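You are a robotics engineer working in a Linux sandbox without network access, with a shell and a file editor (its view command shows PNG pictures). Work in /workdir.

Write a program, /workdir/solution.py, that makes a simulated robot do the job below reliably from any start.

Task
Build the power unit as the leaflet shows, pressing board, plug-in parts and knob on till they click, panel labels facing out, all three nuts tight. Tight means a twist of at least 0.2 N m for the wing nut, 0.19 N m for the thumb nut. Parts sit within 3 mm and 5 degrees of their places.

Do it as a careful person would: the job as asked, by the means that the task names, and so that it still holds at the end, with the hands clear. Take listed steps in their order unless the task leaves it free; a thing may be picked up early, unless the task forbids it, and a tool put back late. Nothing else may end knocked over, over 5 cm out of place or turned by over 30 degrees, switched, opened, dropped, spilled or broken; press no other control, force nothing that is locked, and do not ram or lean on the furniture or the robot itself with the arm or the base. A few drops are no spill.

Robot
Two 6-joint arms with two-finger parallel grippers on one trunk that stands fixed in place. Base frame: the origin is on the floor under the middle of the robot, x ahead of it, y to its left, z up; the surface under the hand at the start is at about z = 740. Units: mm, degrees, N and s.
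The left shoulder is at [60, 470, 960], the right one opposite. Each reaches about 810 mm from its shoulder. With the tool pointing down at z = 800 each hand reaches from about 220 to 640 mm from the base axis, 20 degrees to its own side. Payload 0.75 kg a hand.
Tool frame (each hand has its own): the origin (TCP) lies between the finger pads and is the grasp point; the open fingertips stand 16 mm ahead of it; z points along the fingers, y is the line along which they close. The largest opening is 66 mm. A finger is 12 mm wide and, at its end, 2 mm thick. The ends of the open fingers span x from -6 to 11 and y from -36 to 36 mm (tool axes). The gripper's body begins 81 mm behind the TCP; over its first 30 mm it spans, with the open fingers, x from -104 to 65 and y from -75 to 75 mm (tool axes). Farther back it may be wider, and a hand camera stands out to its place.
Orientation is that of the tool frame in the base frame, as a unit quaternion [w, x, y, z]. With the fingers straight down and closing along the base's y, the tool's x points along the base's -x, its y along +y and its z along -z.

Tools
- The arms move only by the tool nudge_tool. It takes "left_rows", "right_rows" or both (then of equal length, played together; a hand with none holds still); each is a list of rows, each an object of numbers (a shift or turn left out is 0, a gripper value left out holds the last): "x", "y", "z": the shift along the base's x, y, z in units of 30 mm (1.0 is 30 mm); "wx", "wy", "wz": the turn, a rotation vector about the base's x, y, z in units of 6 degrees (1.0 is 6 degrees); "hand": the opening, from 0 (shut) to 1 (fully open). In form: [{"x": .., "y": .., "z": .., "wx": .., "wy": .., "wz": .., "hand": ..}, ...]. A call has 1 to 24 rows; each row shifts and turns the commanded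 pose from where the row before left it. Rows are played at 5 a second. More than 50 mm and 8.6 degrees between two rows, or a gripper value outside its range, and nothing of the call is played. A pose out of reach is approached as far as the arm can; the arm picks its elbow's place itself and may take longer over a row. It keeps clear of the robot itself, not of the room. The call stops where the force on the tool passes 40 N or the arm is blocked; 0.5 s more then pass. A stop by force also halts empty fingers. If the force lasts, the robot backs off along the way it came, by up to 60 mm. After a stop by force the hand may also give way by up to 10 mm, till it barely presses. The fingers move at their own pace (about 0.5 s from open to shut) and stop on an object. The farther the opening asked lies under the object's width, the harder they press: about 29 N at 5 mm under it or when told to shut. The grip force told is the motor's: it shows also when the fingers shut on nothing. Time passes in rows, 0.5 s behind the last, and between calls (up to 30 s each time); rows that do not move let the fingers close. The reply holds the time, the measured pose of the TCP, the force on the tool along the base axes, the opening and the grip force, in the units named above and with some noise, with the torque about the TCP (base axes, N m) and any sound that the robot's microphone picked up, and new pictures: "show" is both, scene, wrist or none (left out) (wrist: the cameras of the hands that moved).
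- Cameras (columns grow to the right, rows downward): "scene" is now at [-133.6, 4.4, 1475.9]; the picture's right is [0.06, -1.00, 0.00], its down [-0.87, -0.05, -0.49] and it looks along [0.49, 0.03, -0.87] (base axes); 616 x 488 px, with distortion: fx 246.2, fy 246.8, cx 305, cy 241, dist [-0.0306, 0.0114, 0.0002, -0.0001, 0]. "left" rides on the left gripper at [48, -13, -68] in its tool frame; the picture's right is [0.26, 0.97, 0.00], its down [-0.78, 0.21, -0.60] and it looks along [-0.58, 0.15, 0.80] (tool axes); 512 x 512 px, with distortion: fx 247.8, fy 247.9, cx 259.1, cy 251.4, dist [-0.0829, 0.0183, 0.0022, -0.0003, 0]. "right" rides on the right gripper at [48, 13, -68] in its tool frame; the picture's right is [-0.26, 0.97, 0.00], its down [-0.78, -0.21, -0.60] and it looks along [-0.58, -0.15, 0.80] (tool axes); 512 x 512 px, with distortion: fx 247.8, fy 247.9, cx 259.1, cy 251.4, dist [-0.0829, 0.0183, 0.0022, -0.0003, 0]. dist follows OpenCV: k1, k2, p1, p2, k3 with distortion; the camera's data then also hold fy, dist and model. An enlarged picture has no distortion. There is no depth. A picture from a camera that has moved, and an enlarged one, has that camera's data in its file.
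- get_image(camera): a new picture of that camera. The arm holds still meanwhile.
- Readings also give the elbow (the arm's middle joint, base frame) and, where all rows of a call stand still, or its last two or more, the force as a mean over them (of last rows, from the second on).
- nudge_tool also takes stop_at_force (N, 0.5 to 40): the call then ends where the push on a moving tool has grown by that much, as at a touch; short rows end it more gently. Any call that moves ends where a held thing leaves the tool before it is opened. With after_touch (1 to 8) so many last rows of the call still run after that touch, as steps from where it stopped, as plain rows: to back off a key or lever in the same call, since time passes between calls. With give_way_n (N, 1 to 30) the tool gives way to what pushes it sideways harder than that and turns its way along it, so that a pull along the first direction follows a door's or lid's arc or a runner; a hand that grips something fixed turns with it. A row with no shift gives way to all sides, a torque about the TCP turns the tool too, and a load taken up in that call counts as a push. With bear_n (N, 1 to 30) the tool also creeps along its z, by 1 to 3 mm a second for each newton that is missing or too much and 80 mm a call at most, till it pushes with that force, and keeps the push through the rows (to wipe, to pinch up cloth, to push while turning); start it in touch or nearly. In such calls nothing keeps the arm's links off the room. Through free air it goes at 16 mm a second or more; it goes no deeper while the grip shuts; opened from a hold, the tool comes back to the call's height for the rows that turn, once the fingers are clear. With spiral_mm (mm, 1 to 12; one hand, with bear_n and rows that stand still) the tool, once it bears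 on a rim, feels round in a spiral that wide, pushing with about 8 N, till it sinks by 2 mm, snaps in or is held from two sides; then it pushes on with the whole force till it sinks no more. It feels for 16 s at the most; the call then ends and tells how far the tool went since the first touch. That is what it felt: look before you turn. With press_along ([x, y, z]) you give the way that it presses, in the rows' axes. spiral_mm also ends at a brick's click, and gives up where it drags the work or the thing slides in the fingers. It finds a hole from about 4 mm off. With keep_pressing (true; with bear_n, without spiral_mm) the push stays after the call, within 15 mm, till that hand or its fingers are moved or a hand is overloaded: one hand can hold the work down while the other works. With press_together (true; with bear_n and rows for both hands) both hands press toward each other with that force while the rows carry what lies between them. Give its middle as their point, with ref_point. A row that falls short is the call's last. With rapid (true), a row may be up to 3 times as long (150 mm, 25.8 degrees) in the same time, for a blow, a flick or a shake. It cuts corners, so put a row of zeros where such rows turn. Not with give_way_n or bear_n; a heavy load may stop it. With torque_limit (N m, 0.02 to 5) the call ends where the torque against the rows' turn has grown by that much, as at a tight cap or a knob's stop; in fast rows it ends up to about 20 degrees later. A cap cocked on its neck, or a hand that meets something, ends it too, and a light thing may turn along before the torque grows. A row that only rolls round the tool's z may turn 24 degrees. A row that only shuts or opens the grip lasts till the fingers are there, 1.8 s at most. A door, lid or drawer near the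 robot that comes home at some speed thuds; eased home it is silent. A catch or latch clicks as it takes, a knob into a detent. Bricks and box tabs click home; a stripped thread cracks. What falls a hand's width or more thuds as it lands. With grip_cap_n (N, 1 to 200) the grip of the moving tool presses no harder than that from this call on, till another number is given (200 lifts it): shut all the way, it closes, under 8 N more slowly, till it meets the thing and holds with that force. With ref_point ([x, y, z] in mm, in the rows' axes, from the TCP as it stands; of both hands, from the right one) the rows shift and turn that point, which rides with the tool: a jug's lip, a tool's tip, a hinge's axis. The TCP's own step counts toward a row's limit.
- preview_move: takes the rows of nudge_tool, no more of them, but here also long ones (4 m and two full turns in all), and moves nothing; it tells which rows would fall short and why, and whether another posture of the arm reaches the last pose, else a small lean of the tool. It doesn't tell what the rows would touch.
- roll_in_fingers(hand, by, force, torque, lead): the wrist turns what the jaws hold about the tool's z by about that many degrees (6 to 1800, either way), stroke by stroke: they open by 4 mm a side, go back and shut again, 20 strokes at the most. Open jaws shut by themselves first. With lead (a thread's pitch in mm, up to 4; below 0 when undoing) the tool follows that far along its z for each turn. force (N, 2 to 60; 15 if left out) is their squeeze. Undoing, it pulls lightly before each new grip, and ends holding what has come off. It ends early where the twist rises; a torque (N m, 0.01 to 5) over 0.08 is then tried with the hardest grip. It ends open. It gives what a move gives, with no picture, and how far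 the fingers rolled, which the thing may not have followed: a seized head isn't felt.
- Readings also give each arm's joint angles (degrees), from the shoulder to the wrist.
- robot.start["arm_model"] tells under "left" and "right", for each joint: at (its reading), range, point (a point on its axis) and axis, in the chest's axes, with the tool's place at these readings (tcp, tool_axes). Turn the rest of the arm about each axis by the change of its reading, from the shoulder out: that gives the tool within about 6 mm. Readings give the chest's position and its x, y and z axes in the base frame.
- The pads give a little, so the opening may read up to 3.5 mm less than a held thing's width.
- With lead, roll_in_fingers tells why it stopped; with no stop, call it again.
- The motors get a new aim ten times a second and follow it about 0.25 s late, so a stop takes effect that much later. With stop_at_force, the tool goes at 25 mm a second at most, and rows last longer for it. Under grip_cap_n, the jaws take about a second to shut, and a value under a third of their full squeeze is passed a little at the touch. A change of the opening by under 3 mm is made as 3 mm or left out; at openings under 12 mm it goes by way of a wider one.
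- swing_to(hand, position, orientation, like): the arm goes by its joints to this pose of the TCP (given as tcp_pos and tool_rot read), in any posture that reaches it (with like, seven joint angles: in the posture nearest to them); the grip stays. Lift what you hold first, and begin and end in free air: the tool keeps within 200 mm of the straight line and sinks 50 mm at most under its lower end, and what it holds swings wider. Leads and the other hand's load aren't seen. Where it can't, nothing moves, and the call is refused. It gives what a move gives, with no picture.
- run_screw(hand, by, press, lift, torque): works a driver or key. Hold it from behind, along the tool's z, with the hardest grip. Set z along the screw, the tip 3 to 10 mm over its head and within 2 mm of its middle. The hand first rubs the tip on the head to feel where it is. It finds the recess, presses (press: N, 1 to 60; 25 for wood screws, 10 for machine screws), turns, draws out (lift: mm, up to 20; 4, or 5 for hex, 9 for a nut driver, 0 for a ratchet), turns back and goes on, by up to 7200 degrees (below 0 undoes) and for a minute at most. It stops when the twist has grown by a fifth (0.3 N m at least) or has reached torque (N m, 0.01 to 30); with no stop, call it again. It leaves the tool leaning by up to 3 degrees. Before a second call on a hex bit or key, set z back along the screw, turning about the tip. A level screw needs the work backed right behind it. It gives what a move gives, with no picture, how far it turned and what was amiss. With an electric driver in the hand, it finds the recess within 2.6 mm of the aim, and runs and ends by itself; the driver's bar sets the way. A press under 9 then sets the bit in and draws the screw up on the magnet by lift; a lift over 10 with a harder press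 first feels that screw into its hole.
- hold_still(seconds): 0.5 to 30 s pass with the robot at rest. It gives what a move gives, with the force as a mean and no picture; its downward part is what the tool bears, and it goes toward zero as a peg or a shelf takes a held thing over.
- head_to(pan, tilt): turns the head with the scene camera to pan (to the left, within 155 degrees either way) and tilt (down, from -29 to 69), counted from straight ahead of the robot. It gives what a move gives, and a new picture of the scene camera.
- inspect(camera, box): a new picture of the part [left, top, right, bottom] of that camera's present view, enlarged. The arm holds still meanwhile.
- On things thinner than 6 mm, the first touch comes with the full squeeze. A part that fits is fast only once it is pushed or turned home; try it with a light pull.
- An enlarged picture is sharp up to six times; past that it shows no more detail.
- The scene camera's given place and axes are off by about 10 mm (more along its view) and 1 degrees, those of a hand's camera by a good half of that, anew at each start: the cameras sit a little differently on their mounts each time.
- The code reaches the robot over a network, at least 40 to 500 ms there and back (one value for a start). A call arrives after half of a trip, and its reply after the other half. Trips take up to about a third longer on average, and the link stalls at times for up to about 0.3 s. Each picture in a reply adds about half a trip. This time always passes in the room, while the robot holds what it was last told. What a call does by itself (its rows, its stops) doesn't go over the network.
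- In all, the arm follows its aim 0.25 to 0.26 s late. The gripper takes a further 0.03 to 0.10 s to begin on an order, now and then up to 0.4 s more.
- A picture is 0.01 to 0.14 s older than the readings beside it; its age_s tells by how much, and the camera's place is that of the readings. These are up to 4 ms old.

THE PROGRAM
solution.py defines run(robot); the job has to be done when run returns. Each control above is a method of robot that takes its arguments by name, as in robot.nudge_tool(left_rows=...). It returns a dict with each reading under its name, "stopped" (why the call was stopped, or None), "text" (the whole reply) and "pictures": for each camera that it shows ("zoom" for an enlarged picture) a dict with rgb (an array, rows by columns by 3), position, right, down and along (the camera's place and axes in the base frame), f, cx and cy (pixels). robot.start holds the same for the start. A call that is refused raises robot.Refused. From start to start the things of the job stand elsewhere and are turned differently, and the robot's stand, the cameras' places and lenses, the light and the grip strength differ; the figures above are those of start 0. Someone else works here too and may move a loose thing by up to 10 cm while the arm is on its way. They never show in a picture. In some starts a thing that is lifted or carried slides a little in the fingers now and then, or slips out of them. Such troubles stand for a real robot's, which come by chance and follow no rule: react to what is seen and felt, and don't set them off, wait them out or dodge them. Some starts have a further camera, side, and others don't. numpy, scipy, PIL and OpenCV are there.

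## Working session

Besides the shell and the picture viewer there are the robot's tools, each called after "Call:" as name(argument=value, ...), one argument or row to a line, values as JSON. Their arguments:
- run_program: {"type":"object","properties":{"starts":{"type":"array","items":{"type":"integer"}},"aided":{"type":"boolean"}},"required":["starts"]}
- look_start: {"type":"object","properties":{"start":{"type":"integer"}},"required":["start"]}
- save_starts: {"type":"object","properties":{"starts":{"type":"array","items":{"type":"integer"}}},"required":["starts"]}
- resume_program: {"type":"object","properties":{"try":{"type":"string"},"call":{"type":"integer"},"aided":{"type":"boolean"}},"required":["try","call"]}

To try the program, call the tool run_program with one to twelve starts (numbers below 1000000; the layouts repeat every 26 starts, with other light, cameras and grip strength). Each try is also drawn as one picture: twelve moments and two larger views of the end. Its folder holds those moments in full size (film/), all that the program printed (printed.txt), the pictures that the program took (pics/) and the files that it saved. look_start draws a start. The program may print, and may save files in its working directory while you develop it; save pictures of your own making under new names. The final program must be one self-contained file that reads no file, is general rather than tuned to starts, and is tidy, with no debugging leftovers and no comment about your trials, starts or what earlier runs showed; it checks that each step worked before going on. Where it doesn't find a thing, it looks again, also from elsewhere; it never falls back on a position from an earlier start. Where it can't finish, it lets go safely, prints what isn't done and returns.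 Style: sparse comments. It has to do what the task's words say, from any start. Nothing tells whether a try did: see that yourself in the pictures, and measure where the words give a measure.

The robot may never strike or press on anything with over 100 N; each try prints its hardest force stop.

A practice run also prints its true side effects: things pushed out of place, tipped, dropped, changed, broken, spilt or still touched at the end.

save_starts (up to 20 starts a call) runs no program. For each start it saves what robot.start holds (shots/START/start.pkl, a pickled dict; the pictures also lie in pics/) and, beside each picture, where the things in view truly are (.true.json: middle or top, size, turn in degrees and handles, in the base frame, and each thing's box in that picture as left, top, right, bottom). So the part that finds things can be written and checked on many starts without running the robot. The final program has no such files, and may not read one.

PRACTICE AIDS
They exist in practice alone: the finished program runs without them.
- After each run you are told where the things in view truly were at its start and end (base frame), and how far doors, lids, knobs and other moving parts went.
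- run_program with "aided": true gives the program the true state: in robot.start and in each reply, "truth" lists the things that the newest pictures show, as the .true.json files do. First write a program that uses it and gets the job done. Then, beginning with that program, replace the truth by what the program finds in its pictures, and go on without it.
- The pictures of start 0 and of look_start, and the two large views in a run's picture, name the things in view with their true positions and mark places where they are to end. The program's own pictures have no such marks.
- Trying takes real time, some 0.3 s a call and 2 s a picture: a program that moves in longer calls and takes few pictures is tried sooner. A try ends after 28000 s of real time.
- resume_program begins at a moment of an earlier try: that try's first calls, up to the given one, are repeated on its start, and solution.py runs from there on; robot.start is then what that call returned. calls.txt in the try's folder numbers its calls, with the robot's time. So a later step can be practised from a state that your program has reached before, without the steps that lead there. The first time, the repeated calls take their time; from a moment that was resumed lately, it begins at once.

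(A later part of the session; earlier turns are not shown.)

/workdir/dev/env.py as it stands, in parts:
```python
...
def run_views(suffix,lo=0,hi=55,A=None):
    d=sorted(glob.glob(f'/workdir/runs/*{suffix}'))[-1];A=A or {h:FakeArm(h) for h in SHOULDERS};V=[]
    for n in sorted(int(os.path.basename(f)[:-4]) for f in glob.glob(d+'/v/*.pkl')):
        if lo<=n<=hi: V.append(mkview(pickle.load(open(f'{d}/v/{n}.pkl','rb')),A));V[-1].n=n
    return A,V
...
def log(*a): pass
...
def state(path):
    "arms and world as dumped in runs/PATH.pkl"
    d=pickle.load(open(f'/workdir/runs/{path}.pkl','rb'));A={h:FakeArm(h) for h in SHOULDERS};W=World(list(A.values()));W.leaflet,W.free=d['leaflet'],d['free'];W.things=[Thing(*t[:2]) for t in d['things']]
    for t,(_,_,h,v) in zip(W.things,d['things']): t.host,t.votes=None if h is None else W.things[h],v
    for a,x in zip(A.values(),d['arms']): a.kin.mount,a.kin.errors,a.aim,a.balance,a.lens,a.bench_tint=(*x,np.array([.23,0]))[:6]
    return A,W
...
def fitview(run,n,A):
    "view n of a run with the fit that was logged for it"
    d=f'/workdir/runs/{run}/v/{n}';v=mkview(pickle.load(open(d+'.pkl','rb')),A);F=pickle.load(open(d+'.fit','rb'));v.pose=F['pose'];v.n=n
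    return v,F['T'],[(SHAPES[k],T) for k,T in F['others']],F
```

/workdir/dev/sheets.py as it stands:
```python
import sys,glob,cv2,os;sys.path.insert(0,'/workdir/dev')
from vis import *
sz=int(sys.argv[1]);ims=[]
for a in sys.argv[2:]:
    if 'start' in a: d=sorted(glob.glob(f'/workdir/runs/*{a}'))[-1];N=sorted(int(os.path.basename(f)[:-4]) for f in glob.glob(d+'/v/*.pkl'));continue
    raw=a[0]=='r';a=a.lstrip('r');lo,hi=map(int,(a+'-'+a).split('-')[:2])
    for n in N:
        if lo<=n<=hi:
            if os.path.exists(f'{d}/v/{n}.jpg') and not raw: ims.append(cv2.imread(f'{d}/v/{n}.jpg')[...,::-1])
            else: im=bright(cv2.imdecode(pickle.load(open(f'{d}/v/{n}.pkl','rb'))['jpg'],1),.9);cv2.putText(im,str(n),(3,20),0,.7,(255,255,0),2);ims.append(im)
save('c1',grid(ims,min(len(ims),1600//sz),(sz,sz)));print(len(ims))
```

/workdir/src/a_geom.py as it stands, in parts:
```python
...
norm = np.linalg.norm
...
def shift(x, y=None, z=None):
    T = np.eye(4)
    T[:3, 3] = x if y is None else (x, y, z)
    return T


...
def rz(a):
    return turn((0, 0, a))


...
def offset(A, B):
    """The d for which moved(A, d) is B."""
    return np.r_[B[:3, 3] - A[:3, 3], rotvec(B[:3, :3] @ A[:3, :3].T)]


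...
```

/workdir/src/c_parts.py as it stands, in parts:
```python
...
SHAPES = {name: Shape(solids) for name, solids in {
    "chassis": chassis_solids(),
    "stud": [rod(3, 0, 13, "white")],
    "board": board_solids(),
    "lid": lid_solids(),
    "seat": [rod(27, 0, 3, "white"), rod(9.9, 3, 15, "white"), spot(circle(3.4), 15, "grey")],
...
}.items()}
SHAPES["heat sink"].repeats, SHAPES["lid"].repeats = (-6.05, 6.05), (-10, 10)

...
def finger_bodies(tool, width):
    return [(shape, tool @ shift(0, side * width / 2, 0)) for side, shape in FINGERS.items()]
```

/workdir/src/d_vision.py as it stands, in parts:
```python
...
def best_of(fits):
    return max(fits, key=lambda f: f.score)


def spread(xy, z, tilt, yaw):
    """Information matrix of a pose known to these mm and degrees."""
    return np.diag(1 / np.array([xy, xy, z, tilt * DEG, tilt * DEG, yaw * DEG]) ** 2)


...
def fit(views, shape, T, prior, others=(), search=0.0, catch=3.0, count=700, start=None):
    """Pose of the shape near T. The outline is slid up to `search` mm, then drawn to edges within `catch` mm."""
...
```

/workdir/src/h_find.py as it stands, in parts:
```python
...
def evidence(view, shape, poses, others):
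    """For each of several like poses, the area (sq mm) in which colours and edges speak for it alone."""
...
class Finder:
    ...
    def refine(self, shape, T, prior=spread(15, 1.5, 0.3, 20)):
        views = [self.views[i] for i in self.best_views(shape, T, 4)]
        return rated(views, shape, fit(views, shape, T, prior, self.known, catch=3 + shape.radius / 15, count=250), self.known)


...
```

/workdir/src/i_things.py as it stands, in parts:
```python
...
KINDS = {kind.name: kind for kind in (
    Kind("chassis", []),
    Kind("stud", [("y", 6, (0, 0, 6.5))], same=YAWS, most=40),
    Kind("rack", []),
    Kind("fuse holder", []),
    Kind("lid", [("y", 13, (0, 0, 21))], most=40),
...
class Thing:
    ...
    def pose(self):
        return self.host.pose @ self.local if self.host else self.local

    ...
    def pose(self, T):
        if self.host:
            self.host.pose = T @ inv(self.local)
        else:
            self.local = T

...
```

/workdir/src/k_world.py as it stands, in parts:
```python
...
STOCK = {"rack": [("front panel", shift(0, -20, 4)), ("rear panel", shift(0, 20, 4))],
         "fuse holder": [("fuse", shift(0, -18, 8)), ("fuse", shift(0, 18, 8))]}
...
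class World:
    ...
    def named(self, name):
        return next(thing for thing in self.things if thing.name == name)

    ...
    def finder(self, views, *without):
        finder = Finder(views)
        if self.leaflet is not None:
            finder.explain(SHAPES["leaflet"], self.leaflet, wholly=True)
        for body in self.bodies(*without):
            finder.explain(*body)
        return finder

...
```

View /workdir/pics/c1.png

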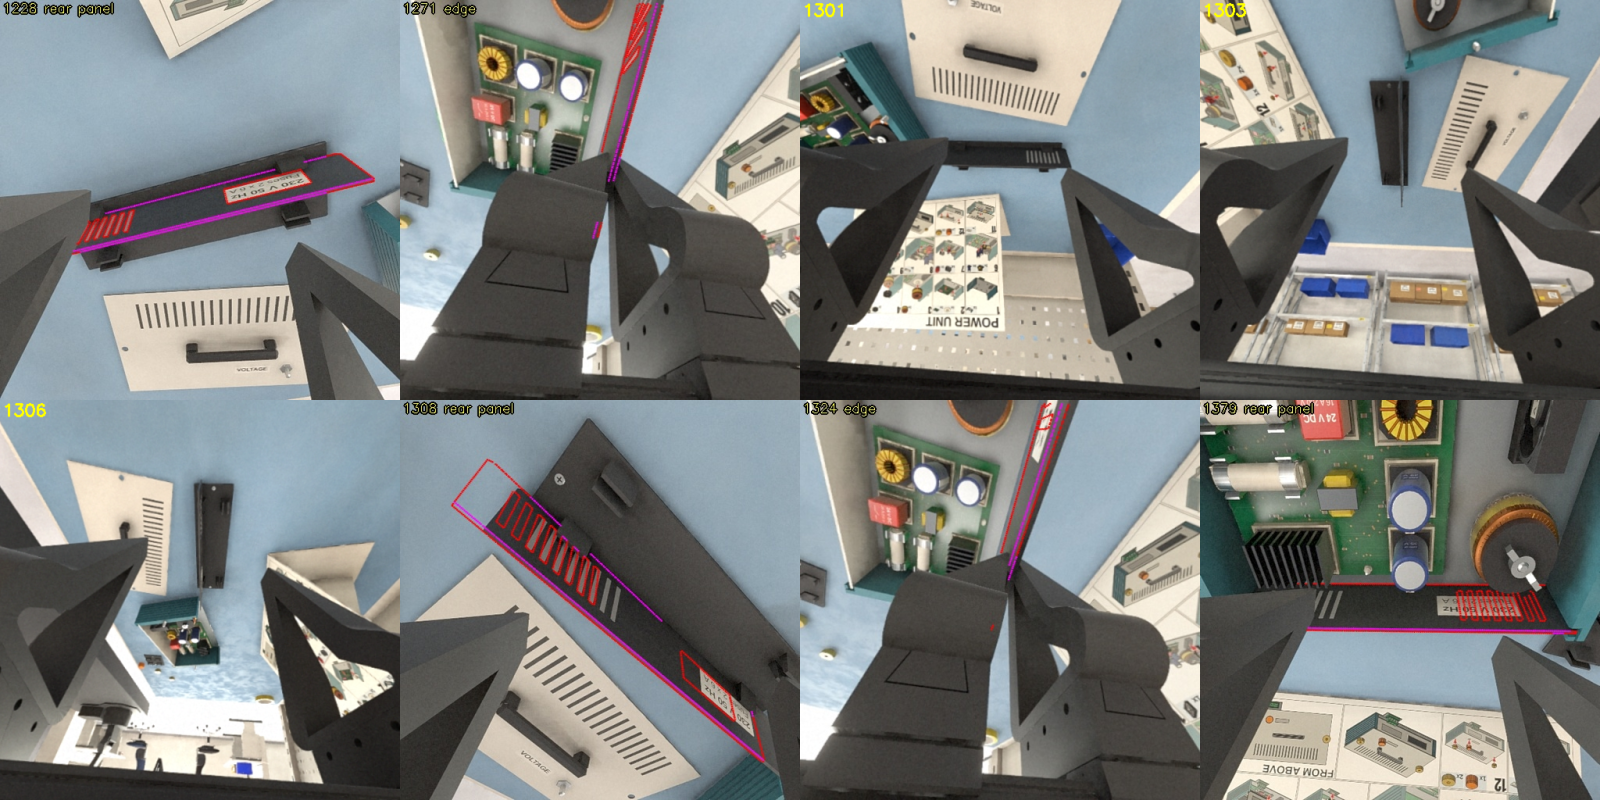

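```bash
cd /workdir && sed -n '/^class Outline/,$p' src/d_vision.py; sed -n '/def refine/,/^    def [a-z]*(self/p' src/h_find.py; sed -n '/^def agreement/,/^def evidence/p' src/h_find.py; grep -n -A12 "^LIKENESS" src/h_find.py | cut -d- -f2-
```

```text
class Outline:
    """Points on the edges of a posed shape that a view should show, with the step in colour at each."""

    def __init__(self, view, shape, T, others=(), count=900):
        self.view, self.points = view, np.zeros((0, 3))
        eye = view.pose[:3, 3]
        front = (shape.planes[:, :3] @ apply(inv(T), eye) + shape.planes[:, 3] > 0)[shape.faces].sum(1)
        edge = np.flatnonzero((front == 1) | (front == 2) & ~shape.smooth)
        a, b = shape.a[edge], shape.b[edge]
        ends = np.r_[0, np.cumsum(norm(b - a, axis=1))]
        along = np.interp((np.arange(6000) + 0.5) * ends[-1] / 6000, ends, np.arange(len(ends)))
        e = along.astype(int)
        points, tangents = a[e] + (b - a)[e] * (along - e)[:, None], unit(b - a)[e]
        pixels = view.project(apply(T, points))
        run = view.project(apply(T, points + 0.1 * tangents)) - pixels
        length = np.cumsum(norm(run, axis=1) * ends[-1] / 600 * view.inside(pixels))
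        i = np.flatnonzero(np.diff(length // max(length[-1] / count, 2.5), prepend=0) > 0)
        n, pixels, run = len(i), pixels[i], unit(run[i])
        across = np.c_[-run[:, 1], run[:, 0]]
        rays = view.rays(np.vstack([pixels - 1.2 * across, pixels + 1.2 * across, pixels]))
        depth, colour, normal, who = cast([(shape, T), *others], eye, rays)
        reach = norm(apply(T, points[i]) - eye, axis=1)
        depth, colour, who = depth.reshape(3, n), colour.reshape(3, n), who.reshape(3, n)
        covered = (depth[2] < reach - 0.7) | ((who[:2] > 0) & (depth[:2] < reach - 3)).any(0)
        crease = ((normal[:n] * normal[n:2 * n]).sum(1) < 0.8) | (who[0] != who[1])
        rise = np.where(colour[:2] == COLOUR["finger"], 1, normal[:2 * n, 2].reshape(2, n))
        look = LOOKS[colour[:2]] * np.interp(rise, (-1, 0, 0.7, 1), view.shades)[..., None]
        step = (look[1] - look[0]) * contrast(look[..., :1].mean(0))
        keep = ~covered & (crease | (colour[0] != colour[1]))
        signed = (norm(step, axis=1) > 0.13) & ((colour[:2] != COLOUR["metal"]).all(0) | (norm(step, axis=1) > 0.3))
        self.points, self.tangents = points[i][keep], tangents[i][keep]
        self.step, self.signed = unit(step[keep]).astype(np.float32), signed[keep]
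        self.weight = np.where(self.signed, 1.0, np.where(colour[0] != colour[1], 0.6, 0.2)[keep])
        self.edge, self.along = edge[e[i]][keep], (along - e)[i][keep]

    def __len__(self):
        return len(self.points)

    def place(self, T):
        """Pixels, normals in the picture and the pixels' motion along them per motion of the pose."""
        view, world = self.view, apply(T, self.points)
        pixels = view.project(world)
        run = unit(view.project(world + 0.1 * self.tangents @ T[:3, :3].T) - pixels)
        across = np.c_[-run[:, 1], run[:, 0]]
        z = np.maximum((world - view.pose[:3, 3]) @ view.pose[:3, 2], 1.0)[:, None]
        pull = np.c_[across * view.f, -(across * (pixels - view.c)).sum(1)] / z @ view.pose[:3, :3].T
        return pixels, across, np.c_[pull, np.cross(world - T[:3, 3], pull)]

    def response(self, pixels, across, reach, pitch):
        """How much like the expected edge the picture is, 0 to 1, at steps along each normal."""
        steps = np.arange(-reach - 1, reach + 2) * pitch
        line = self.view.sample(pixels[:, None] + steps[None, :, None] * across[:, None], max(0.9, 0.6 * pitch))
        change = (line[:, 2:] - line[:, :-2]) * contrast(line[..., :1].mean(1, keepdims=True))
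        size = np.sqrt(np.einsum("ijk,ijk->ij", change, change))
        toward = np.maximum(np.einsum("ijk,ik->ij", change, self.step), 0)
        size = np.where(self.signed[:, None], toward * toward / (size + 1e-6), size)
        return size / (size + np.where(self.signed, 0.06, 0.04)[:, None].astype(np.float32))

    def match(self, T, reach, pitch, spread):
        """Offset of the likeliest edge at each point, its strength, and the motion matrix."""
        pixels, across, J = self.place(T)
        r = self.response(pixels, across, reach + 1, pitch)
        left, mid, right = r[:, :-2], r[:, 1:-1], r[:, 2:]
        steps = np.arange(-reach, reach + 1) * pitch
        rank = np.where((mid >= left) & (mid > right), mid ** 2 * np.exp(-0.5 * (steps / spread) ** 2), 0)
        i, k = np.arange(len(r)), rank.argmax(1)
        left, mid, right = left[i, k], mid[i, k], right[i, k]
        fine = np.clip(0.5 * (left - right) / (left - 2 * mid + right - 1e-9), -0.5, 0.5)
        strength = np.clip((mid - 0.15) / 0.35, 0, 1) * (rank[i, k] > 0) * self.view.inside(pixels, 2)
        return steps[k] + fine * pitch, strength, J

    def slide(self, T, reach):
        """The shift in the picture, within reach pixels, at which the outline matches best."""
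        pitch = 1 if reach < 10 else 2 if reach < 36 else 3 if reach < 66 else 5
        n = int(reach / pitch) + 1
        f = self.view.features(max(0.9, 0.6 * pitch))[::pitch, ::pitch]
        g = np.concatenate([cv2.Sobel(f, -1, 1, 0), cv2.Sobel(f, -1, 0, 1)], 2) / 4 * contrast(f[..., :1])
        g /= np.sqrt(np.einsum("ijk,ijk->ij", g, g))[..., None] + 0.08
        g = np.pad(g, ((n, n + 1), (n, n + 1), (0, 0)))
        pixels, across, _ = self.place(T)
        across, total = across.astype(np.float32), np.zeros((2 * n + 1, 2 * n + 1), np.float32)
        chosen = np.flatnonzero(self.view.inside(pixels, 0))
        chosen = chosen[::len(chosen) // 250 + 1]
        for i, (u, v) in zip(chosen, np.rint(pixels[chosen] / pitch).astype(int)):
            patch = g[v:v + 2 * n + 1, u:u + 2 * n + 1]
            if self.signed[i]:
                total += np.maximum(patch @ np.outer(across[i], self.step[i]).ravel(), 0) ** 2
            else:
                total += self.weight[i] * (patch[..., 0] * across[i, 0] + patch[..., 3] * across[i, 1]) ** 2
        far = (np.arange(-n, n + 1) / n) ** 2
        total *= 1 - 0.08 * (far[:, None] + far[None])
        v, u = np.unravel_index(total.argmax(), total.shape)
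        return (np.array([u, v]) - n) * pitch, total[v, u] / (self.weight[chosen].sum() + 1e-6)


class Fit:
    """A pose found in pictures, with the share of the outline that was seen and its information matrix."""

    def __init__(self, pose, score=0.0, info=None, count=0):
        self.pose, self.score, self.count = pose, score, count
        self.info = np.zeros((6, 6)) if info is None else info


def best_of(fits):
    return max(fits, key=lambda f: f.score)


def spread(xy, z, tilt, yaw):
    """Information matrix of a pose known to these mm and degrees."""
    return np.diag(1 / np.array([xy, xy, z, tilt * DEG, tilt * DEG, yaw * DEG]) ** 2)


def blunt(info, limit):
    """The information that is left when an error with the information `limit` is added."""
    return info - info @ np.linalg.solve(info + limit, info)


def fit(views, shape, T, prior, others=(), search=0.0, catch=3.0, count=700, start=None):
    """Pose of the shape near T. The outline is slid up to `search` mm, then drawn to edges within `catch` mm."""
    views = views if isinstance(views, list) else [views]
    expected, T = T, T if start is None else start

    def outlines():
        found = [Outline(v, v.shape or shape, T, [*others, *v.hand], count) for v in views]
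        return [o for o in found if len(o) >= 12]

    lines = outlines()
    if lines and search:
        view = lines[0].view
        middle = apply(T, lines[0].points.mean(0))
        slid = view.project(middle) + lines[0].slide(T, min(search * view.scale(middle), 150))[0]
        ray, eye = view.rays(slid), view.pose[:3, 3]
        pull = prior[:3, :3] @ ray
        T = shift(eye + ray * (pull @ (middle - eye)) / (pull @ ray) - middle) @ T
        lines = outlines()
    if not lines:
        return Fit(expected)
    scale = lines[0].view.scale(apply(T, lines[0].points.mean(0)))
    wide, drawn_at = max(catch * scale, 3.0), T
    for width in [*np.geomspace(wide, 2.5, 3 + int(2 * np.log2(wide / 2.5))), 2.5, 2.5]:
        d = offset(drawn_at, T)
        if norm(d[:3]) + norm(d[3:]) * shape.radius > (4.0 if width > 2.5 else 1.0):
            lines, drawn_at = outlines(), T
            if not lines:
                return Fit(expected)
        pitch = 1 if width < 9 else 2 if width < 20 else 3
        matches = [o.match(T, int(width / pitch + 1), pitch, 0.7 * width) for o in lines]
        error, strength, J = (np.concatenate(x) for x in zip(*matches))
        weight = np.concatenate([o.weight for o in lines])
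        trust = 1 / (max(weight.sum() / (120 * len(lines)), 1) * (0.25 * width) ** 2
                     + weight.sum() / len(lines) * (SHAPE_ERROR * scale) ** 2)
        d, back = np.zeros(6), prior @ offset(T, expected)
        for soft in (0.8, 0.45, 0.3):
            w = trust * weight * strength / (1 + ((error - J @ d) / (soft * width)) ** 2) ** 2
            info = (J * w[:, None]).T @ J
            d = np.linalg.solve(info + prior, J.T @ (w * error) + back)
        T = moved(T, d)
    seen = strength / (1 + ((error - J @ d) / 1.5) ** 4)
    found = Fit(T, float(weight @ seen / weight.sum()), info, len(weight))
    for x in shape.repeats if start is None else ():
        for _ in range(10):
            other = fit(views, shape, expected, prior, others, 0, 1.5, count, found.pose @ shift(x, 0, 0))
            if other.score < found.score + 0.02:
                break
            found = other
    return found
    def refine(self, shape, T, prior=spread(15, 1.5, 0.3, 20)):
        views = [self.views[i] for i in self.best_views(shape, T, 4)]
        return rated(views, shape, fit(views, shape, T, prior, self.known, catch=3 + shape.radius / 15, count=250), self.known)


def find_leaflet(views, matches):
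    """The leaflet's pose, from the leaning plane on which most of the matched features lie."""
    T, (i, j) = np.array([view.pose for view in views]), matches[:, :2].T.astype(int)
    a, b = np.einsum("nij,nj->ni", T[i, :3, :3], matches[:, 2:5]), np.einsum("nij,nj->ni", T[j, :3, :3], matches[:, 5:])
    base, normal = T[j, :3, 3] - T[i, :3, 3], np.cross(a, b)
    points = T[i, :3, 3] + a * ((np.cross(base, b) * normal).sum(1) / (norm(normal, axis=1) ** 2 + 1e-9))[:, None]
    points = points[(abs((unit(normal) * base).sum(1)) < 1.5) & (norm(normal, axis=1) > 0.15)
                    & (abs(points - (700, 150, BENCH + 180)) < (300, 600, 160)).all(1)] - BENCH * UP
    best = []
    for yaw in np.arange(-45, 45, 0.5) * DEG:
        p = apply(rz(-yaw), points)
        p[:, 0] -= p[:, 2] / np.tan(LEAFLET_LEAN)
        near = abs(p[:, None, 0] - p[:, 0]) < 3
        if near.sum(1).max(initial=0) > len(best):
            best, facing = p[near[near.sum(1).argmax()]], yaw
    if len(best) > 30:
        return rz(facing) @ shift(best[:, 0].mean(), np.percentile(best[:, 1], (1, 99)).mean(), BENCH)
def agreement(views, shape, T, others=()):
    """The share of the shape's pixels that have its colours."""
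    good, total = 0.0, 10.0
    for view in views:
        pixels = pixels_on(view, shape, T, 500)
        _, colour, _, who = cast([(shape, T), *others], view.pose[:3, 3], view.rays(pixels))
        codes = colour_codes(view)[pixels[:, 1], pixels[:, 0]]
        shown = (who == 0) & (codes != HIDDEN)
        good, total = good + LIKENESS[codes[shown], colour[shown]].sum(), total + shown.sum()
    return good / total


def rated(views, shape, f, others):
    """The fit, scored by edges and colours alike, and the worse the deeper it would lie in the bench."""
    sunk = max(BENCH - 4 - apply(f.pose, shape.corners)[:, 2].min(), 0)
    f.score = float(np.sqrt(f.score * agreement(views, shape, f.pose, others)) - 0.03 * sunk)
    return f


def evidence(view, shape, poses, others):
18:LIKENESS = likeness_table()
HIDDEN = len(LIKENESS) - 1
SIDES = dict(x=(1, 0, 0), y=(0, 1, 0), z=(0, 0, 1), Y=(0, -1, 0), Z=(0, 0, -1), d=(0, 1, -1))
SECOND_GUESSES = [[(20, 0), (-20, 0), (45, 0), (-45, 0), (90, 0)], [(180, 0), (0, -20), (0, 20), (0, -45), (0, 45), (180, 0)]]


def tint_of(colours):
    """How blue and how green colours are, whatever their brightness."""
    r, g, b = colours.T
    return np.c_[(b - r) / (b + r), 1 - (0.45 * r + 0.55 * b) / g]


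def find_bench_tint(views):
```

```bash
cd /workdir && python3 - <<'EOF'
def sub(p,old,new):
    s=open(p).read(); assert s.count(old)==1,(p,old); open(p,'w').write(s.replace(old,new))
sub('src/c_parts.py','''SHAPES["heat sink"].repeats, SHAPES["lid"].repeats = (-6.05, 6.05), (-10, 10)''','''SHAPES["heat sink"].repeats, SHAPES["lid"].repeats, SHAPES["rear panel"].repeats = (-6.05, 6.05), (-10, 10), (-8, 8)''')
EOF
cat > /tmp/t2.py <<'EOF'
exec(open('/workdir/dev/env.py').read())
out=[]
for d in sorted(glob.glob('runs/05[0158]_start*')):
    run=d[5:];L=[l.split() for l in open(d+'/log.txt')]
    S=sorted(int(f.split('state')[1][:-4]) for f in glob.glob(d+'/state*.pkl'))
    if not S: continue
    A,W=state(f'{run}/state{S[-1]}')
    for a,b in zip(L,L[1:]):
        if len(a)>4 and a[2]=='sight' and a[4]=='panel' and b[2]=='check':
            v,T,others,F=fitview(run,int(a[0]),A);sh=SHAPES[F['name']]
            e=evidence(v,sh,[T,T@rz(np.pi)],others)
            g=fit(v,sh,T@rz(np.pi),spread(2,2,3,3),others)
            out.append((round(e[0]-e[1]),run[-3:],a[3],a[5],round(g.score,2)))
out.sort();print(len(out),out[:14],out[-3:])
A,W=state('058_start412/state1379')
v,T,others,F=fitview('058_start412',1308,A);sh=SHAPES['rear panel']
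f=fit(v,sh,T,KINDS['rear panel'].prior,others);print(f.score,offset(T,f.pose)*U,evidence(v,sh,[f.pose,f.pose@rz(np.pi)],others))
EOF
python3 /tmp/t2.py
```

```text
88 [(-391, '412', 'rear', '0.51', 0.86), (254, '336', 'front', '0.92', 0.51), (626, '395', 'front', '0.97', 0.5), (778, '337', 'front', '0.97', 0.94), (835, '378', 'front', '0.87', 0.74), (837, '394', 'front', '0.93', 0.9), (847, '404', 'front', '0.95', 0.92), (857, '367', 'front', '0.93', 0.86), (870, '330', 'front', '0.93', 0.95), (870, '410', 'front', '0.93', 0.89), (873, '341', 'front', '0.94', 0.87), (874, '396', 'front', '0.92', 0.97), (877, '373', 'front', '0.96', 0.94), (891, '409', 'front', '0.95', 0.97)] [(1764, '411', 'rear', '0.84', 0.39), (1785, '359', 'rear', '0.93', 0.39), (1898, '408', 'rear', '0.87', 0.36)]
0.49563003027199304 [ 0.03 -0.44  0.03 -0.01 -0.03 -0.  ] [800.73 963.13]
```

```bash
cd /workdir && cat > /tmp/t3.py <<'EOF'
exec(open('/workdir/dev/env.py').read())
def log(*a): print(*a)
S=sorted(int(f.split('state')[1][:-4]) for f in glob.glob('runs/058_start412/state*.pkl'));n=max(s for s in S if s<1300)
A,W=state(f'058_start412/state{n}')
v,T,others,F=fitview('058_start412',1308,A);sh=SHAPES['rear panel'];th=W.named('rear panel')
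for x in (8,16,24):
    for pr in (KINDS['rear panel'].prior,spread(5,1,3,2)):
        f=fit(v,sh,T@shift(x,0,0),pr,others);print(x,round(f.score,2),offset(T,f.pose)*U)
slot=min(W.named('rack').pose@STOCK['rack'][0][1]@KINDS['rear panel'].twins,key=lambda S:norm(offset(S,T)[3:]))
for x in (0,-10,10,-18,18):
    f=best_of(fit(v,sh,slot@shift(x,0,0),KINDS['rear panel'].prior,others,r) for r in (10,0));print('slot',x,round(f.score,2),offset(slot,f.pose)*U)
_,V=run_views('058_start412',1299,1306,A)
fd=W.finder(V,th);t=time.time()
for x in (0,-20,20):
    f=fd.refine(sh,slot@shift(x,0,0),spread(3,.4,5,2));print(x,f.score,offset(slot,f.pose)*U)
print(time.time()-t)
EOF
python3 /tmp/t3.py
```

```text
8 0.59 [ -0.11 -15.92  -0.45   0.04  -0.04  -0.01]
8 0.79 [  1.27 -18.34  -0.09  -2.42  -1.21   1.29]
16 0.6 [ -0.47 -16.5   -1.03  -0.01  -0.03   0.02]
16 0.8 [  1.09 -18.79  -0.65  -2.77  -1.34   1.5 ]
24 0.57 [ -0.71 -24.54  -1.57  -0.01  -0.03   0.04]
24 0.81 [  0.36 -19.62  -1.19  -3.44  -0.96   1.89]
slot 0 0.81 [-0.2  -1.99  0.07  0.   -0.02 -0.16]
slot -10 0.77 [-0.07 -1.74  0.22  0.05 -0.04 -0.18]
slot 10 0.79 [-0.33 -2.59 -0.07 -0.04 -0.   -0.14]
slot -18 0.76 [ 0.01 -1.63  0.3   0.09 -0.05 -0.21]
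slot 18 0.69 [ -0.3  -18.4   -0.07   0.01  -0.    -0.2 ]
0 0.0 [0. 0. 0. 0. 0. 0.]
-20 0.7301361018596342 [-0.58 22.76  0.12  3.62  1.01  0.14]
20 0.6521738836539046 [  1.62 -20.7   -0.07   0.83  -6.01  -0.22]
0.11066579818725586
```

```bash
cd /workdir && grep -h "sight knob" runs/05[0158]_*/log.txt | awk '{print $5}' | sort | head -12 | tr '\n' ' '; echo; grep -h "sight thumb" runs/05[0158]_*/log.txt | awk '{print $6}' | sort | head -22 | tr '\n' ' '; echo; grep -n "shades" src/*.py | cut -c1-200; awk '$1>=1640 && $1<=1790' runs/058_start394/log.txt | grep -v "held\|play" | cut -c1-110 | head -75
```

```text
0.39 0.42 0.42 0.47 0.49 0.50 0.50 0.50 0.52 0.53 0.53 0.54 
0.14 0.17 0.43 0.44 0.44 0.44 0.44 0.44 0.44 0.45 0.45 0.45 0.45 0.45 0.45 0.45 0.45 0.45 0.45 0.45 0.45 0.45 
src/d_vision.py:21:    shades = (0.4, 0.55, 0.9, 1)
src/d_vision.py:92:        look = LOOKS[colour[:2]] * np.interp(rise, (-1, 0, 0.7, 1), view.shades)[..., None]
src/k_world.py:263:        view.pose, view.hand, view.shades = arm.tool @ shown, [], np.ones(4)
1641 2179 sight thumb nut 0.85 0.80 501 [-0.3 -0.4 0.0 -0.0 -0.0 0.7]
1645 2183 at [0.3 -0.0 -0.3 -0.1 0.1 -0.4]
1646 2184 grip 23.80 32.90
1648 2186 put 0.14 True [360.8 3.0 811.8]
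1651 2189 unit 0.91 370 [-0.7 3.4 -0.5 0.3 -0.3 -0.2]
1655 2192 unit 0.92 252 [-0.0 0.2 -0.0 0.1 0.0 -0.0]
1656 2194 at [0.3 -0.2 2.7 -0.4 0.1 -0.3]
1659 2196 sunk [0.3 -0.2 11.8 -0.4 0.1 -0.3]
1660 2200 wiggled [0.6 0.1 11.8 -0.2 -0.1 -0.3]
1663 2201 unit 0.92 359 [-0.1 0.2 0.1 -0.1 0.0 0.0]
1667 2205 unit 0.92 282 [-0.1 0.0 -0.0 0.0 0.0 -0.1]
1668 2206 at [0.7 0.2 -0.3 0.2 -0.3 -0.4]
1672 2211 at [-0.0 0.6 1.1 -0.0 -0.2 -0.4]
1675 2214 sunk [1.1 0.8 11.9 0.2 -0.4 -0.5]
1676 2217 wiggled [1.3 0.7 11.9 0.2 -0.4 -1.1]
1679 2219 unit 0.90 358 [-0.1 -0.0 0.0 -0.0 -0.0 0.1]
1683 2222 unit 0.93 276 [0.1 -0.0 -0.2 0.0 0.1 -0.1]
1684 2224 at [0.4 0.0 0.9 -0.2 -0.4 0.0]
1687 2227 sunk [1.9 -0.2 12.1 -0.0 -0.6 0.0]
1688 2230 wiggled [2.7 0.5 12.2 -0.0 -0.4 -0.3]
1691 2232 unit 0.92 362 [-0.1 0.0 0.0 -0.1 -0.1 0.1]
1695 2235 unit 0.92 254 [0.1 0.1 0.2 0.1 0.1 -0.0]
1696 2237 at [-0.2 -0.6 -0.7 -0.2 0.2 -0.4]
1699 2240 sunk [-0.4 0.4 11.6 0.1 -0.1 -0.4]
1700 2243 wiggled [-0.5 -0.2 11.6 -0.3 -0.0 -0.7]
1703 2245 unit 0.91 361 [0.0 -0.1 -0.2 -0.0 -0.1 0.1]
1707 2248 unit 0.93 263 [-0.2 0.1 0.1 0.0 0.0 -0.1]
1708 2250 at [0.4 0.2 0.7 0.3 -0.2 -0.3]
1710 2251 sunk [1.4 2.3 12.1 0.4 -0.3 -0.3]
1711 2255 wiggled [2.4 2.7 11.9 0.4 -0.2 -0.7]
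1714 2256 unit 0.92 362 [0.2 -0.1 -0.0 -0.0 0.0 0.0]
1718 2259 unit 0.91 268 [0.1 -0.1 0.1 0.1 0.1 -0.0]
1719 2261 at [0.1 0.5 0.9 -0.2 0.2 0.2]
1722 2264 sunk [-0.0 -0.1 11.9 -0.1 0.2 0.2]
1723 2267 wiggled [-0.0 0.0 11.9 -0.1 0.2 -0.2]
1726 2269 unit 0.91 360 [-0.1 -0.0 0.1 -0.1 -0.1 0.1]
1730 2272 unit 0.92 277 [0.1 0.2 -0.0 0.1 0.1 -0.1]
1731 2273 at [0.2 0.3 1.4 -0.2 0.2 -0.1]
1734 2276 sunk [2.9 -0.2 11.9 -0.0 0.0 -0.1]
1735 2279 wiggled [3.4 -0.2 11.8 0.1 -0.0 -0.6]
1738 2281 unit 0.91 360 [-0.4 0.2 -0.0 -0.1 -0.1 0.0]
1742 2284 unit 0.93 268 [0.3 -0.3 -0.3 0.1 0.0 -0.0]
1743 2286 at [-0.2 -0.1 -1.3 -0.3 -0.2 0.4]
1745 2288 sunk [-1.5 0.7 12.0 -0.2 -0.2 0.3]
1746 2291 wiggled [-1.4 0.5 11.9 -0.2 -0.1 0.1]
1747 2293 !!! TROUBLE the thumb nut does not go in
1748 2294 == aside thumb nut
1748 2294 put 0.90 False [436.0 -112.0 740.0]
1756 2303 down [0.3 -0.2 -0.7 0.4 0.0 -0.4]
1759 2307 == pick thumb nut 0.14 right 25.50 0.81
1761 2308 sight thumb nut 0.83 0.81 497 [0.3 0.2 -0.3 -0.0 0.0 0.1]
1765 2313 at [-0.8 -0.1 -0.7 -0.2 0.2 -0.2]
1766 2314 grip 23.80 32.90
1768 2316 put 0.14 True [359.3 6.2 810.2]
1771 2319 unit 0.92 351 [0.3 0.3 0.1 0.1 -0.1 0.2]
1775 2322 unit 0.92 267 [-0.5 -0.3 0.1 -0.1 0.1 -0.2]
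1776 2324 at [-0.8 -1.2 -2.5 -0.2 -0.4 0.3]
1780 2329 at [-0.5 -0.4 0.0 -0.2 0.1 -0.0]
1782 2330 sunk [0.4 -0.1 12.1 0.1 -0.0 -0.1]
1783 2334 wiggled [0.5 0.3 12.0 0.2 0.0 -0.0]
1786 2335 unit 0.91 357 [-0.4 0.1 -0.1 -0.1 0.0 0.0]
1790 2338 unit 0.92 252 [0.3 0.0 -0.2 0.0 0.0 -0.1]
```

```bash
cd /workdir && awk '$1>=1790 && $1<=1900' runs/058_start394/log.txt | grep -v "held\|play\|twist\|unit" | cut -c1-110 | head -30; python3 dev/sheets.py 400 058_start394 1654 1655 1666 1667 1840-1856 | tail -1; cat dev/att.py | cut -c1-250
```

```text
1791 2340 at [-0.1 -0.4 1.7 -0.1 -0.0 -0.5]
1794 2343 sunk [0.4 0.3 12.4 0.2 -0.2 -0.5]
1795 2346 wiggled [0.9 0.7 12.2 0.3 -0.1 -0.7]
1803 2353 at [-0.1 -0.5 -0.8 -0.1 -0.0 -0.2]
1805 2354 sunk [1.4 -0.5 12.1 0.1 -0.1 -0.2]
1806 2358 wiggled [1.5 -0.9 12.2 0.0 0.0 -0.6]
1814 2364 at [-0.6 0.0 -0.6 0.0 -0.1 -0.3]
1816 2366 sunk [-0.8 0.8 12.1 0.2 -0.2 -0.3]
1817 2369 wiggled [-0.5 1.2 12.0 0.4 -0.3 -0.7]
1825 2376 at [-0.4 0.1 -0.7 -0.1 0.3 -0.6]
1827 2378 sunk [0.5 1.6 12.0 0.1 0.1 -0.6]
1828 2381 wiggled [0.5 1.5 12.0 -0.1 0.1 -0.8]
1836 2387 at [-0.2 0.0 0.2 -0.0 -0.2 0.6]
1841 2391 sunk [0.1 -2.2 5.2 -0.1 -0.1 0.6]
1846 2395 sight thumb nut 0.60 0.87 576 [0.2 0.2 -0.2 0.0 0.1 0.1]
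1846 2395 check [-0.0 -2.2 5.4 -0.1 -0.0 0.7] 
1849 2403 sight thumb nut 0.58 0.80 561 [0.9 -2.9 0.0 0.0 0.1 0.3]
1849 2403 nut [128.7 1.4 75.4]
1856 2411 at [-0.5 0.7 -1.1 -0.1 0.2 -0.2]
1857 2412 grip 23.30 33.00
1879 2450 sight thumb nut 0.56 0.82 538 [0.0 0.1 0.0 -0.1 0.0 0.1]
1879 2450 nut [125.9 0.1 74.5]
1884 2456 at [-0.3 0.2 -0.1 -0.4 -0.2 -0.1]
1885 2457 grip 23.80 32.90
7
# attempts (aim rounds) per step and run
import sys,glob,re
for d in sorted(glob.glob('/workdir/runs/*')):
    if d.split('/')[-1]<sys.argv[1]: continue
    try: L=[l.split() for l in open(d+'/log.txt')]
    except: continue
    n={};i=-1;prev=''
    for w in L:
        if len(w)<3 or w[2] in('play','TEXT'): continue
        if w[2]=='####': i=int(w[4]);n[i]=0
        if w[2]=='sunk' and prev=='at': n[i]+=1
        prev=w[2]
    print(d.split('/')[-1].replace('start','').ljust(8),' '.join('%2s'%('.' if n.get(k)==1 else n.get(k,'-')) for k in range(20)))
print(' '*8,'se bo tr di wn ch c1 c2 hs re f1 f2 tb fa fp rp li kn n1 n2')
```

View /workdir/pics/c1.png

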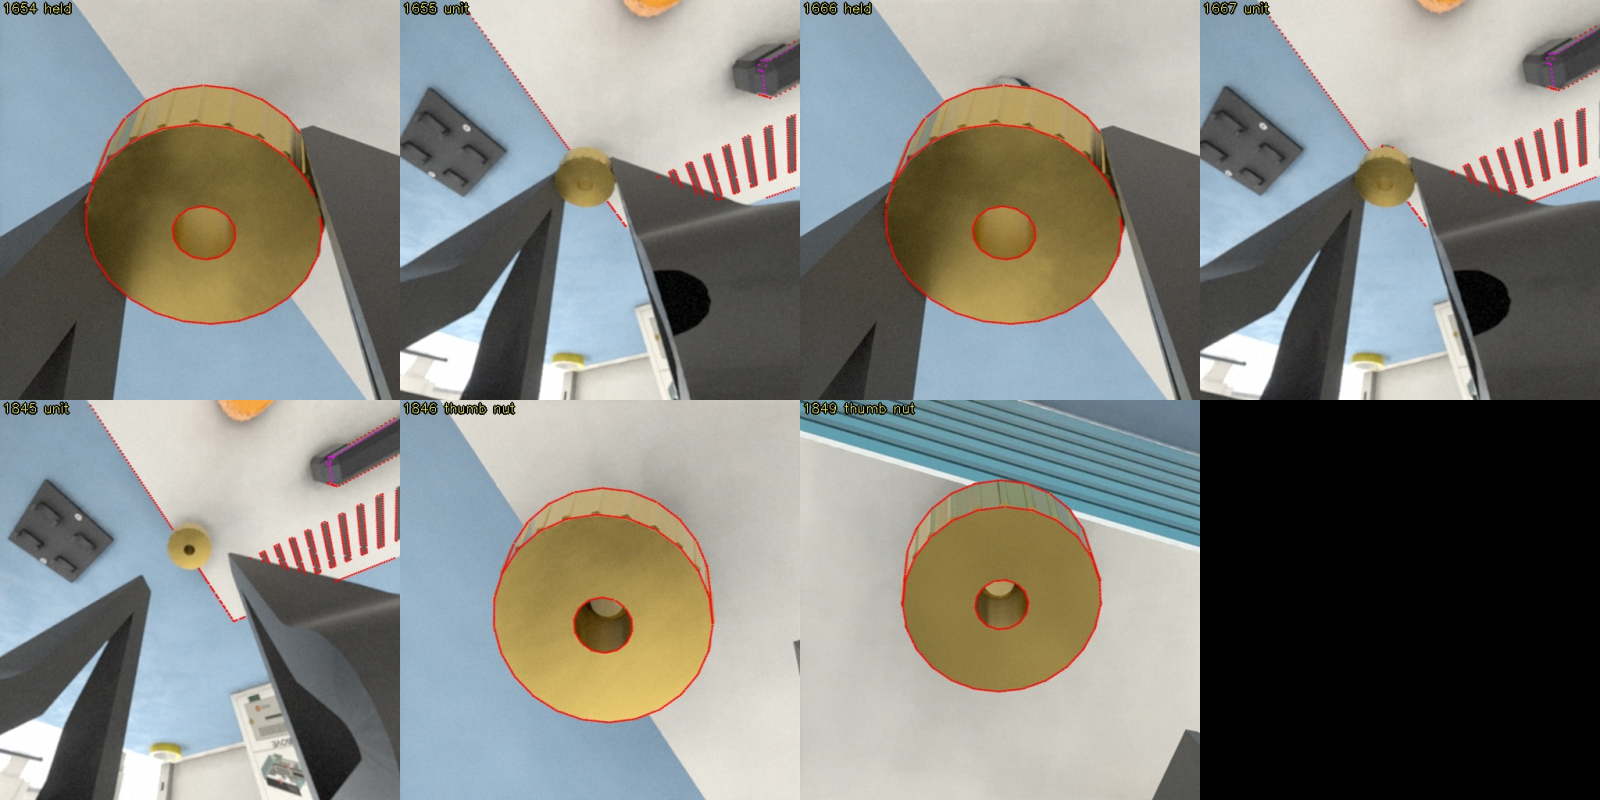

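```bash
cd /workdir && python3 dev/att.py 055 | grep -v "056\|057"; for d in runs/05[58]_*; do echo -n "${d: -3} "; grep -A1 -E "sight (lid|thumb nut|knob)" $d/log.txt | grep check | sed -E 's/.*\[([-0-9.]+) ([-0-9.]+) .* ([-0-9.]+)\].*/(\1,\2,\3)/' | tr '\n' ' '; echo; done; python3 dev/sheets.py 533 058_start394 1651 1663 1319
```

```text
055_375   .  .  .  .  .  .  .  .  .  .  .  .  .  .  .  .  .  .  .  .
055_381   .  .  .  .  .  .  .  .  .  .  .  .  .  .  .  .  .  .  .  .
055_390   .  .  .  .  .  .  .  .  .  .  .  .  .  .  .  .  .  .  .  .
055_391   .  .  .  .  .  .  .  .  .  .  .  .  .  .  .  .  .  .  2  4
055_393   .  .  .  .  .  .  .  2  .  .  .  .  .  .  .  .  .  .  .  .
055_395   .  .  .  .  .  .  .  .  .  2  .  .  .  .  .  .  .  .  .  .
055_396   .  .  2  .  .  .  .  .  .  .  .  .  .  .  .  .  .  .  .  -
055_397   .  .  .  .  .  .  .  .  .  .  .  .  .  .  .  .  .  .  .  .
055_398   .  .  .  .  .  .  .  .  .  .  .  .  .  .  .  .  .  .  .  .
055_399   2  .  .  .  .  .  .  .  .  .  .  .  .  .  .  .  .  .  .  .
055_400   .  .  .  .  .  .  .  .  .  .  2  .  .  .  .  .  .  .  .  4
055_403   .  .  .  .  .  .  .  .  .  .  .  .  .  .  .  .  .  .  .  .
058_392   .  .  .  .  .  .  .  2  .  .  .  .  .  .  .  .  .  .  .  .
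058_394   .  .  .  .  .  .  .  .  .  .  2  2  .  .  .  .  .  .  3 14
058_402   .  .  .  .  .  .  .  .  3  .  .  .  .  .  .  .  .  .  2  .
058_404   .  .  .  .  .  .  .  .  .  .  .  .  2  .  .  .  .  .  .  .
058_405   .  .  .  .  .  .  .  .  .  .  2  .  .  2  .  .  .  .  .  .
058_406   .  .  .  .  .  .  .  .  .  .  5  .  .  .  .  .  .  .  -  -
058_408   .  .  .  .  .  .  .  .  2  .  .  .  .  .  .  .  .  .  .  .
058_409   .  .  .  .  .  2  .  .  .  .  .  .  .  .  .  .  .  .  .  .
058_410   .  .  .  .  .  .  .  .  .  .  .  .  .  .  .  .  .  .  .  2
058_411   .  .  .  .  .  .  2  .  .  .  .  .  .  .  .  .  .  .  .  .
058_412   .  .  .  .  .  .  2  .  .  .  .  .  .  .  .  3  .  .  2  4
058_413   .  .  .  .  .  .  .  .  .  .  .  .  .  .  .  .  .  .  .  .
         se bo tr di wn ch c1 c2 hs re f1 f2 tb fa fp rp li kn n1 n2
375 (0.2,0.4,0.2) (0.3,0.2,0.3) (0.5,-0.1,-0.0) (0.0,-0.2,0.0) 
381 (-0.1,-1.0,-0.0) (0.2,-0.4,1.0) (-0.2,-0.4,-0.0) (0.8,-0.1,0.5) 
390 (0.8,0.0,-0.1) (-0.1,-0.2,-0.6) (0.7,-0.1,-0.0) (0.3,-0.1,-0.3) 
391 (-0.3,-0.5,-0.1) (1.1,-0.1,0.7) (-1.2,-1.8,0.1) (-2.1,-1.3,-0.1) 
393 (0.5,-0.6,0.0) (0.1,0.3,0.1) (1.2,-0.2,90.4) (-0.3,0.6,0.1) 
395 (0.4,-0.7,0.5) (-0.1,-0.3,-0.3) (1.3,-0.3,-0.4) (-1.3,-0.5,-0.0) 
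396 (0.4,-1.1,-0.2) (0.3,-0.0,-0.1) (0.0,-0.2,-0.6) 
397 (0.1,-0.2,0.2) (0.3,-0.1,0.3) (1.5,-1.0,-0.1) (0.6,-0.8,0.0) 
398 (0.2,1.0,0.1) (-0.1,0.6,0.0) (-0.3,0.2,0.6) (0.2,0.3,0.2) 
399 (-0.4,-0.4,-0.1) (0.1,-0.2,0.4) (-0.0,-0.0,0.0) (0.3,-0.3,0.0) 
400 (-0.4,0.3,0.3) (0.1,-0.2,0.2) (-0.1,1.3,-0.0) (-0.2,1.5,0.7) 
403 (-0.2,-0.4,0.2) (-0.2,-0.1,-0.2) (-0.7,-0.2,90.0) (0.5,-0.3,0.6) 
392 (-0.2,-0.7,0.1) (-0.3,0.4,-0.1) (0.6,-0.2,0.4) (-0.5,-1.0,-0.3) 
394 (0.3,-0.5,-0.2) (0.1,0.4,0.1) (0.2,-2.3,-0.2) (-0.0,-2.2,0.7) 
402 (-0.4,-1.1,0.2) (0.1,-0.1,-0.0) (-1.1,-0.4,0.5) (-1.0,-0.3,-0.1) 
404 (-0.0,-1.0,0.0) (0.2,0.0,0.7) (0.9,0.4,-0.0) (0.1,-0.0,0.2) 
405 (0.0,-0.8,-0.1) (0.4,-0.2,-0.5) (0.4,0.8,-0.3) (0.1,0.4,-0.3) 
406 (-0.3,-0.6,0.0) (-6.3,-7.6,-0.6) 
408 (-0.8,-0.0,0.1) (0.1,-0.1,0.0) (1.0,-0.3,-0.3) (1.8,-0.4,-0.1) 
409 (0.7,-0.1,-0.1) (-0.1,0.1,-0.5) (0.1,-1.1,-0.2) (-0.5,-0.3,-0.2) 
410 (-0.1,-1.0,-0.1) (0.0,0.0,0.0) (-0.3,-0.3,0.3) (-1.6,-0.3,-0.2) 
411 (-0.1,-0.3,-0.1) (0.1,-0.0,-0.4) (1.2,-0.6,-0.1) (1.5,-0.8,0.2) 
412 (-0.8,-0.7,-0.0) (0.1,-0.0,-0.0) (0.8,-1.0,0.2) (-0.1,-1.4,-0.1) 
413 (-0.0,-0.6,0.1) (-0.2,-0.0,0.4) (0.3,-0.0,-0.3) (0.2,0.1,-0.6) 
3
```

View /workdir/pics/c1.png

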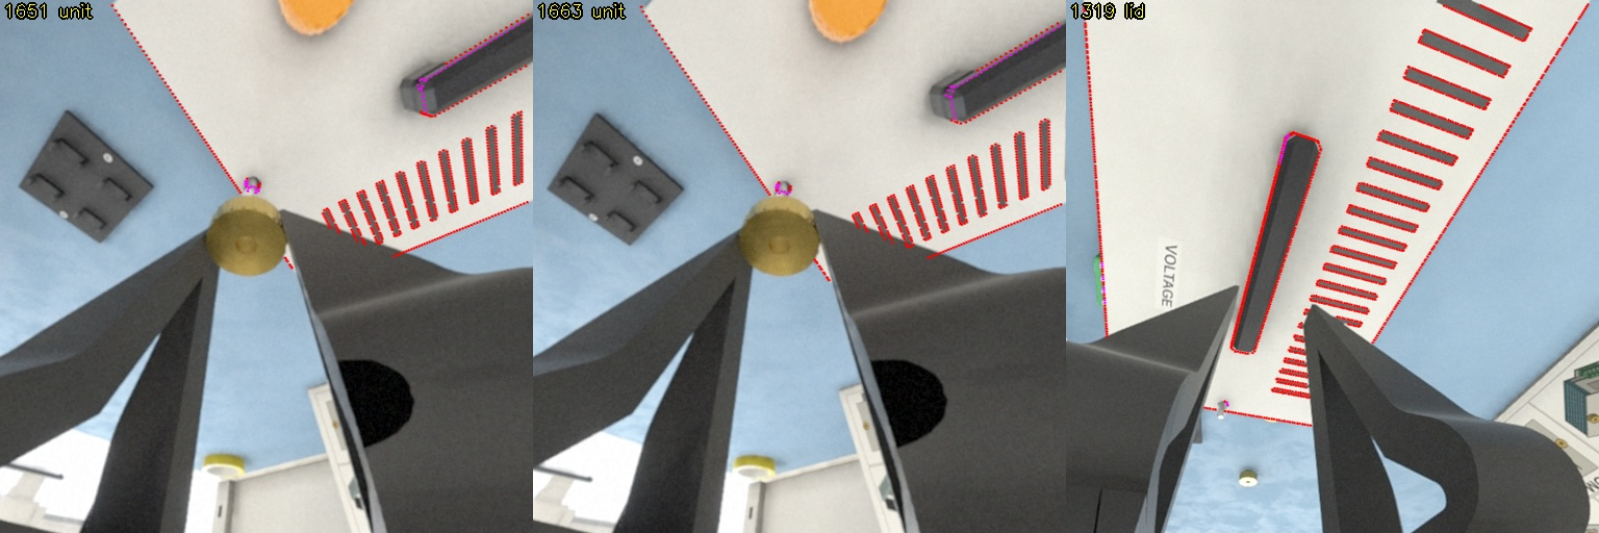

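```bash
cd /workdir && cat > /tmp/t4.py <<'EOF'
exec(open('/workdir/dev/env.py').read())
import collections
R=collections.defaultdict(list);ims=[]
for d in sorted(glob.glob('runs/05[58]_start*')):
    run=d[5:]
    S=sorted(int(f.split('state')[1][:-4]) for f in glob.glob(d+'/state*.pkl'))
    A,W=state(f'{run}/state{S[-1]}')
    for n in sorted(int(os.path.basename(f)[:-4]) for f in glob.glob(d+'/v/*.fit')):
        if n<S[17] or (n>S[18] if len(S)>18 else 0) and n%3: continue
        F=pickle.load(open(f'{d}/v/{n}.fit','rb'))
        if F['name'] not in('knob','thumb nut') or F['text']=='examine': continue
        v,T,others,F=fitview(run,n,A);sh=SHAPES[F['name']];v.hand=finger_bodies(F['tool'],v.width)
        pr=spread(2,1,1,3)
        a=fit(v,sh,T,pr,others);v.shades=np.ones(4);b=fit(v,sh,T,pr,others)
        if a.score<.3: continue
        R[F['name'],F['text']=='held',T[2,3]>790].append((a.score,b.score,norm(offset(a.pose,b.pose)[:2]),offset(a.pose,b.pose)[2]))
for k,x in R.items():
    x=np.array(x);print(k,len(x),'old',np.percentile(x[:,0],(0,10,50)),'flat',np.percentile(x[:,1],(0,10,50)),'dxy',np.percentile(x[:,2],(50,100)),'dz',np.percentile(x[:,3],(0,50,100)))
EOF
python3 /tmp/t4.py; grep -n "class Shape" -A14 src/b_shape.py; grep -n "COLOUR\b.*=\|^LOOKS" -A3 src/b_shape.py | head -20
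```

```text
('knob', False, np.False_) 39 old [0.53 0.59 0.66] flat [0.6  0.62 0.66] dxy [0.03 0.17] dz [-0.33  0.03  0.28]
('knob', True, np.False_) 52 old [0.46 0.49 0.57] flat [0.55 0.58 0.62] dxy [0.01 0.12] dz [-0.11  0.01  0.2 ]
('knob', True, np.True_) 83 old [0.38 0.48 0.55] flat [0.33 0.57 0.61] dxy [0.03 0.2 ] dz [-0.09  0.    0.33]
('knob', False, np.True_) 25 old [0.43 0.5  0.57] flat [0.28 0.57 0.61] dxy [0.1  0.24] dz [-0.2  -0.08  0.14]
('thumb nut', False, np.True_) 121 old [0.45 0.47 0.57] flat [0.69 0.73 0.78] dxy [0.02 0.16] dz [-0.26  0.    0.16]
('thumb nut', False, np.False_) 22 old [0.73 0.75 0.82] flat [0.81 0.84 0.87] dxy [0.04 0.15] dz [-0.05  0.06  0.21]
('thumb nut', True, np.True_) 42 old [0.47 0.51 0.6 ] flat [0.6  0.62 0.71] dxy [0.01 0.05] dz [-0.04 -0.01  0.05]
('thumb nut', True, np.False_) 28 old [0.49 0.54 0.7 ] flat [0.46 0.66 0.81] dxy [0.01 0.14] dz [-0.02  0.01  0.06]
58:class Shape:
59-    """Solids joined. One with a row of fins or vents looks much the same when shifted along x by its `repeats`."""
60-
61-    repeats = ()
62-
63-    def __init__(self, solids):
64-        self.solids = solids
65-        planes, first, colours, edges, balls = [], [], [], [], []
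66-        for s in solids:
67-            lo, hi, n, k = s.bottom, s.top, len(s.bottom), len(colours)
68-            lo2, hi2 = np.roll(lo, -1, 0), np.roll(hi, -1, 0)
69-            normals = unit(np.vstack([np.cross(hi2 - lo, hi - lo2),
70-                                      np.cross(lo, lo2).sum(0), np.cross(hi, hi2).sum(0)]))
71-            through = np.vstack([(lo + lo2 + hi + hi2) / 4, lo.mean(0), hi.mean(0)])
72-            middle = through[-2:].mean(0)
11:COLOUR = {name: i for i, name in enumerate(PALETTE)}
12-OPPONENT = np.array([[0.4, 0.4, 0.2], [1.3, -1.3, 0], [0.65, 0.65, -1.3]], np.float32) / 255
13:LOOKS = np.array(list(PALETTE.values()), np.float32) @ OPPONENT.T
14-
15-
16-class Solid:
```

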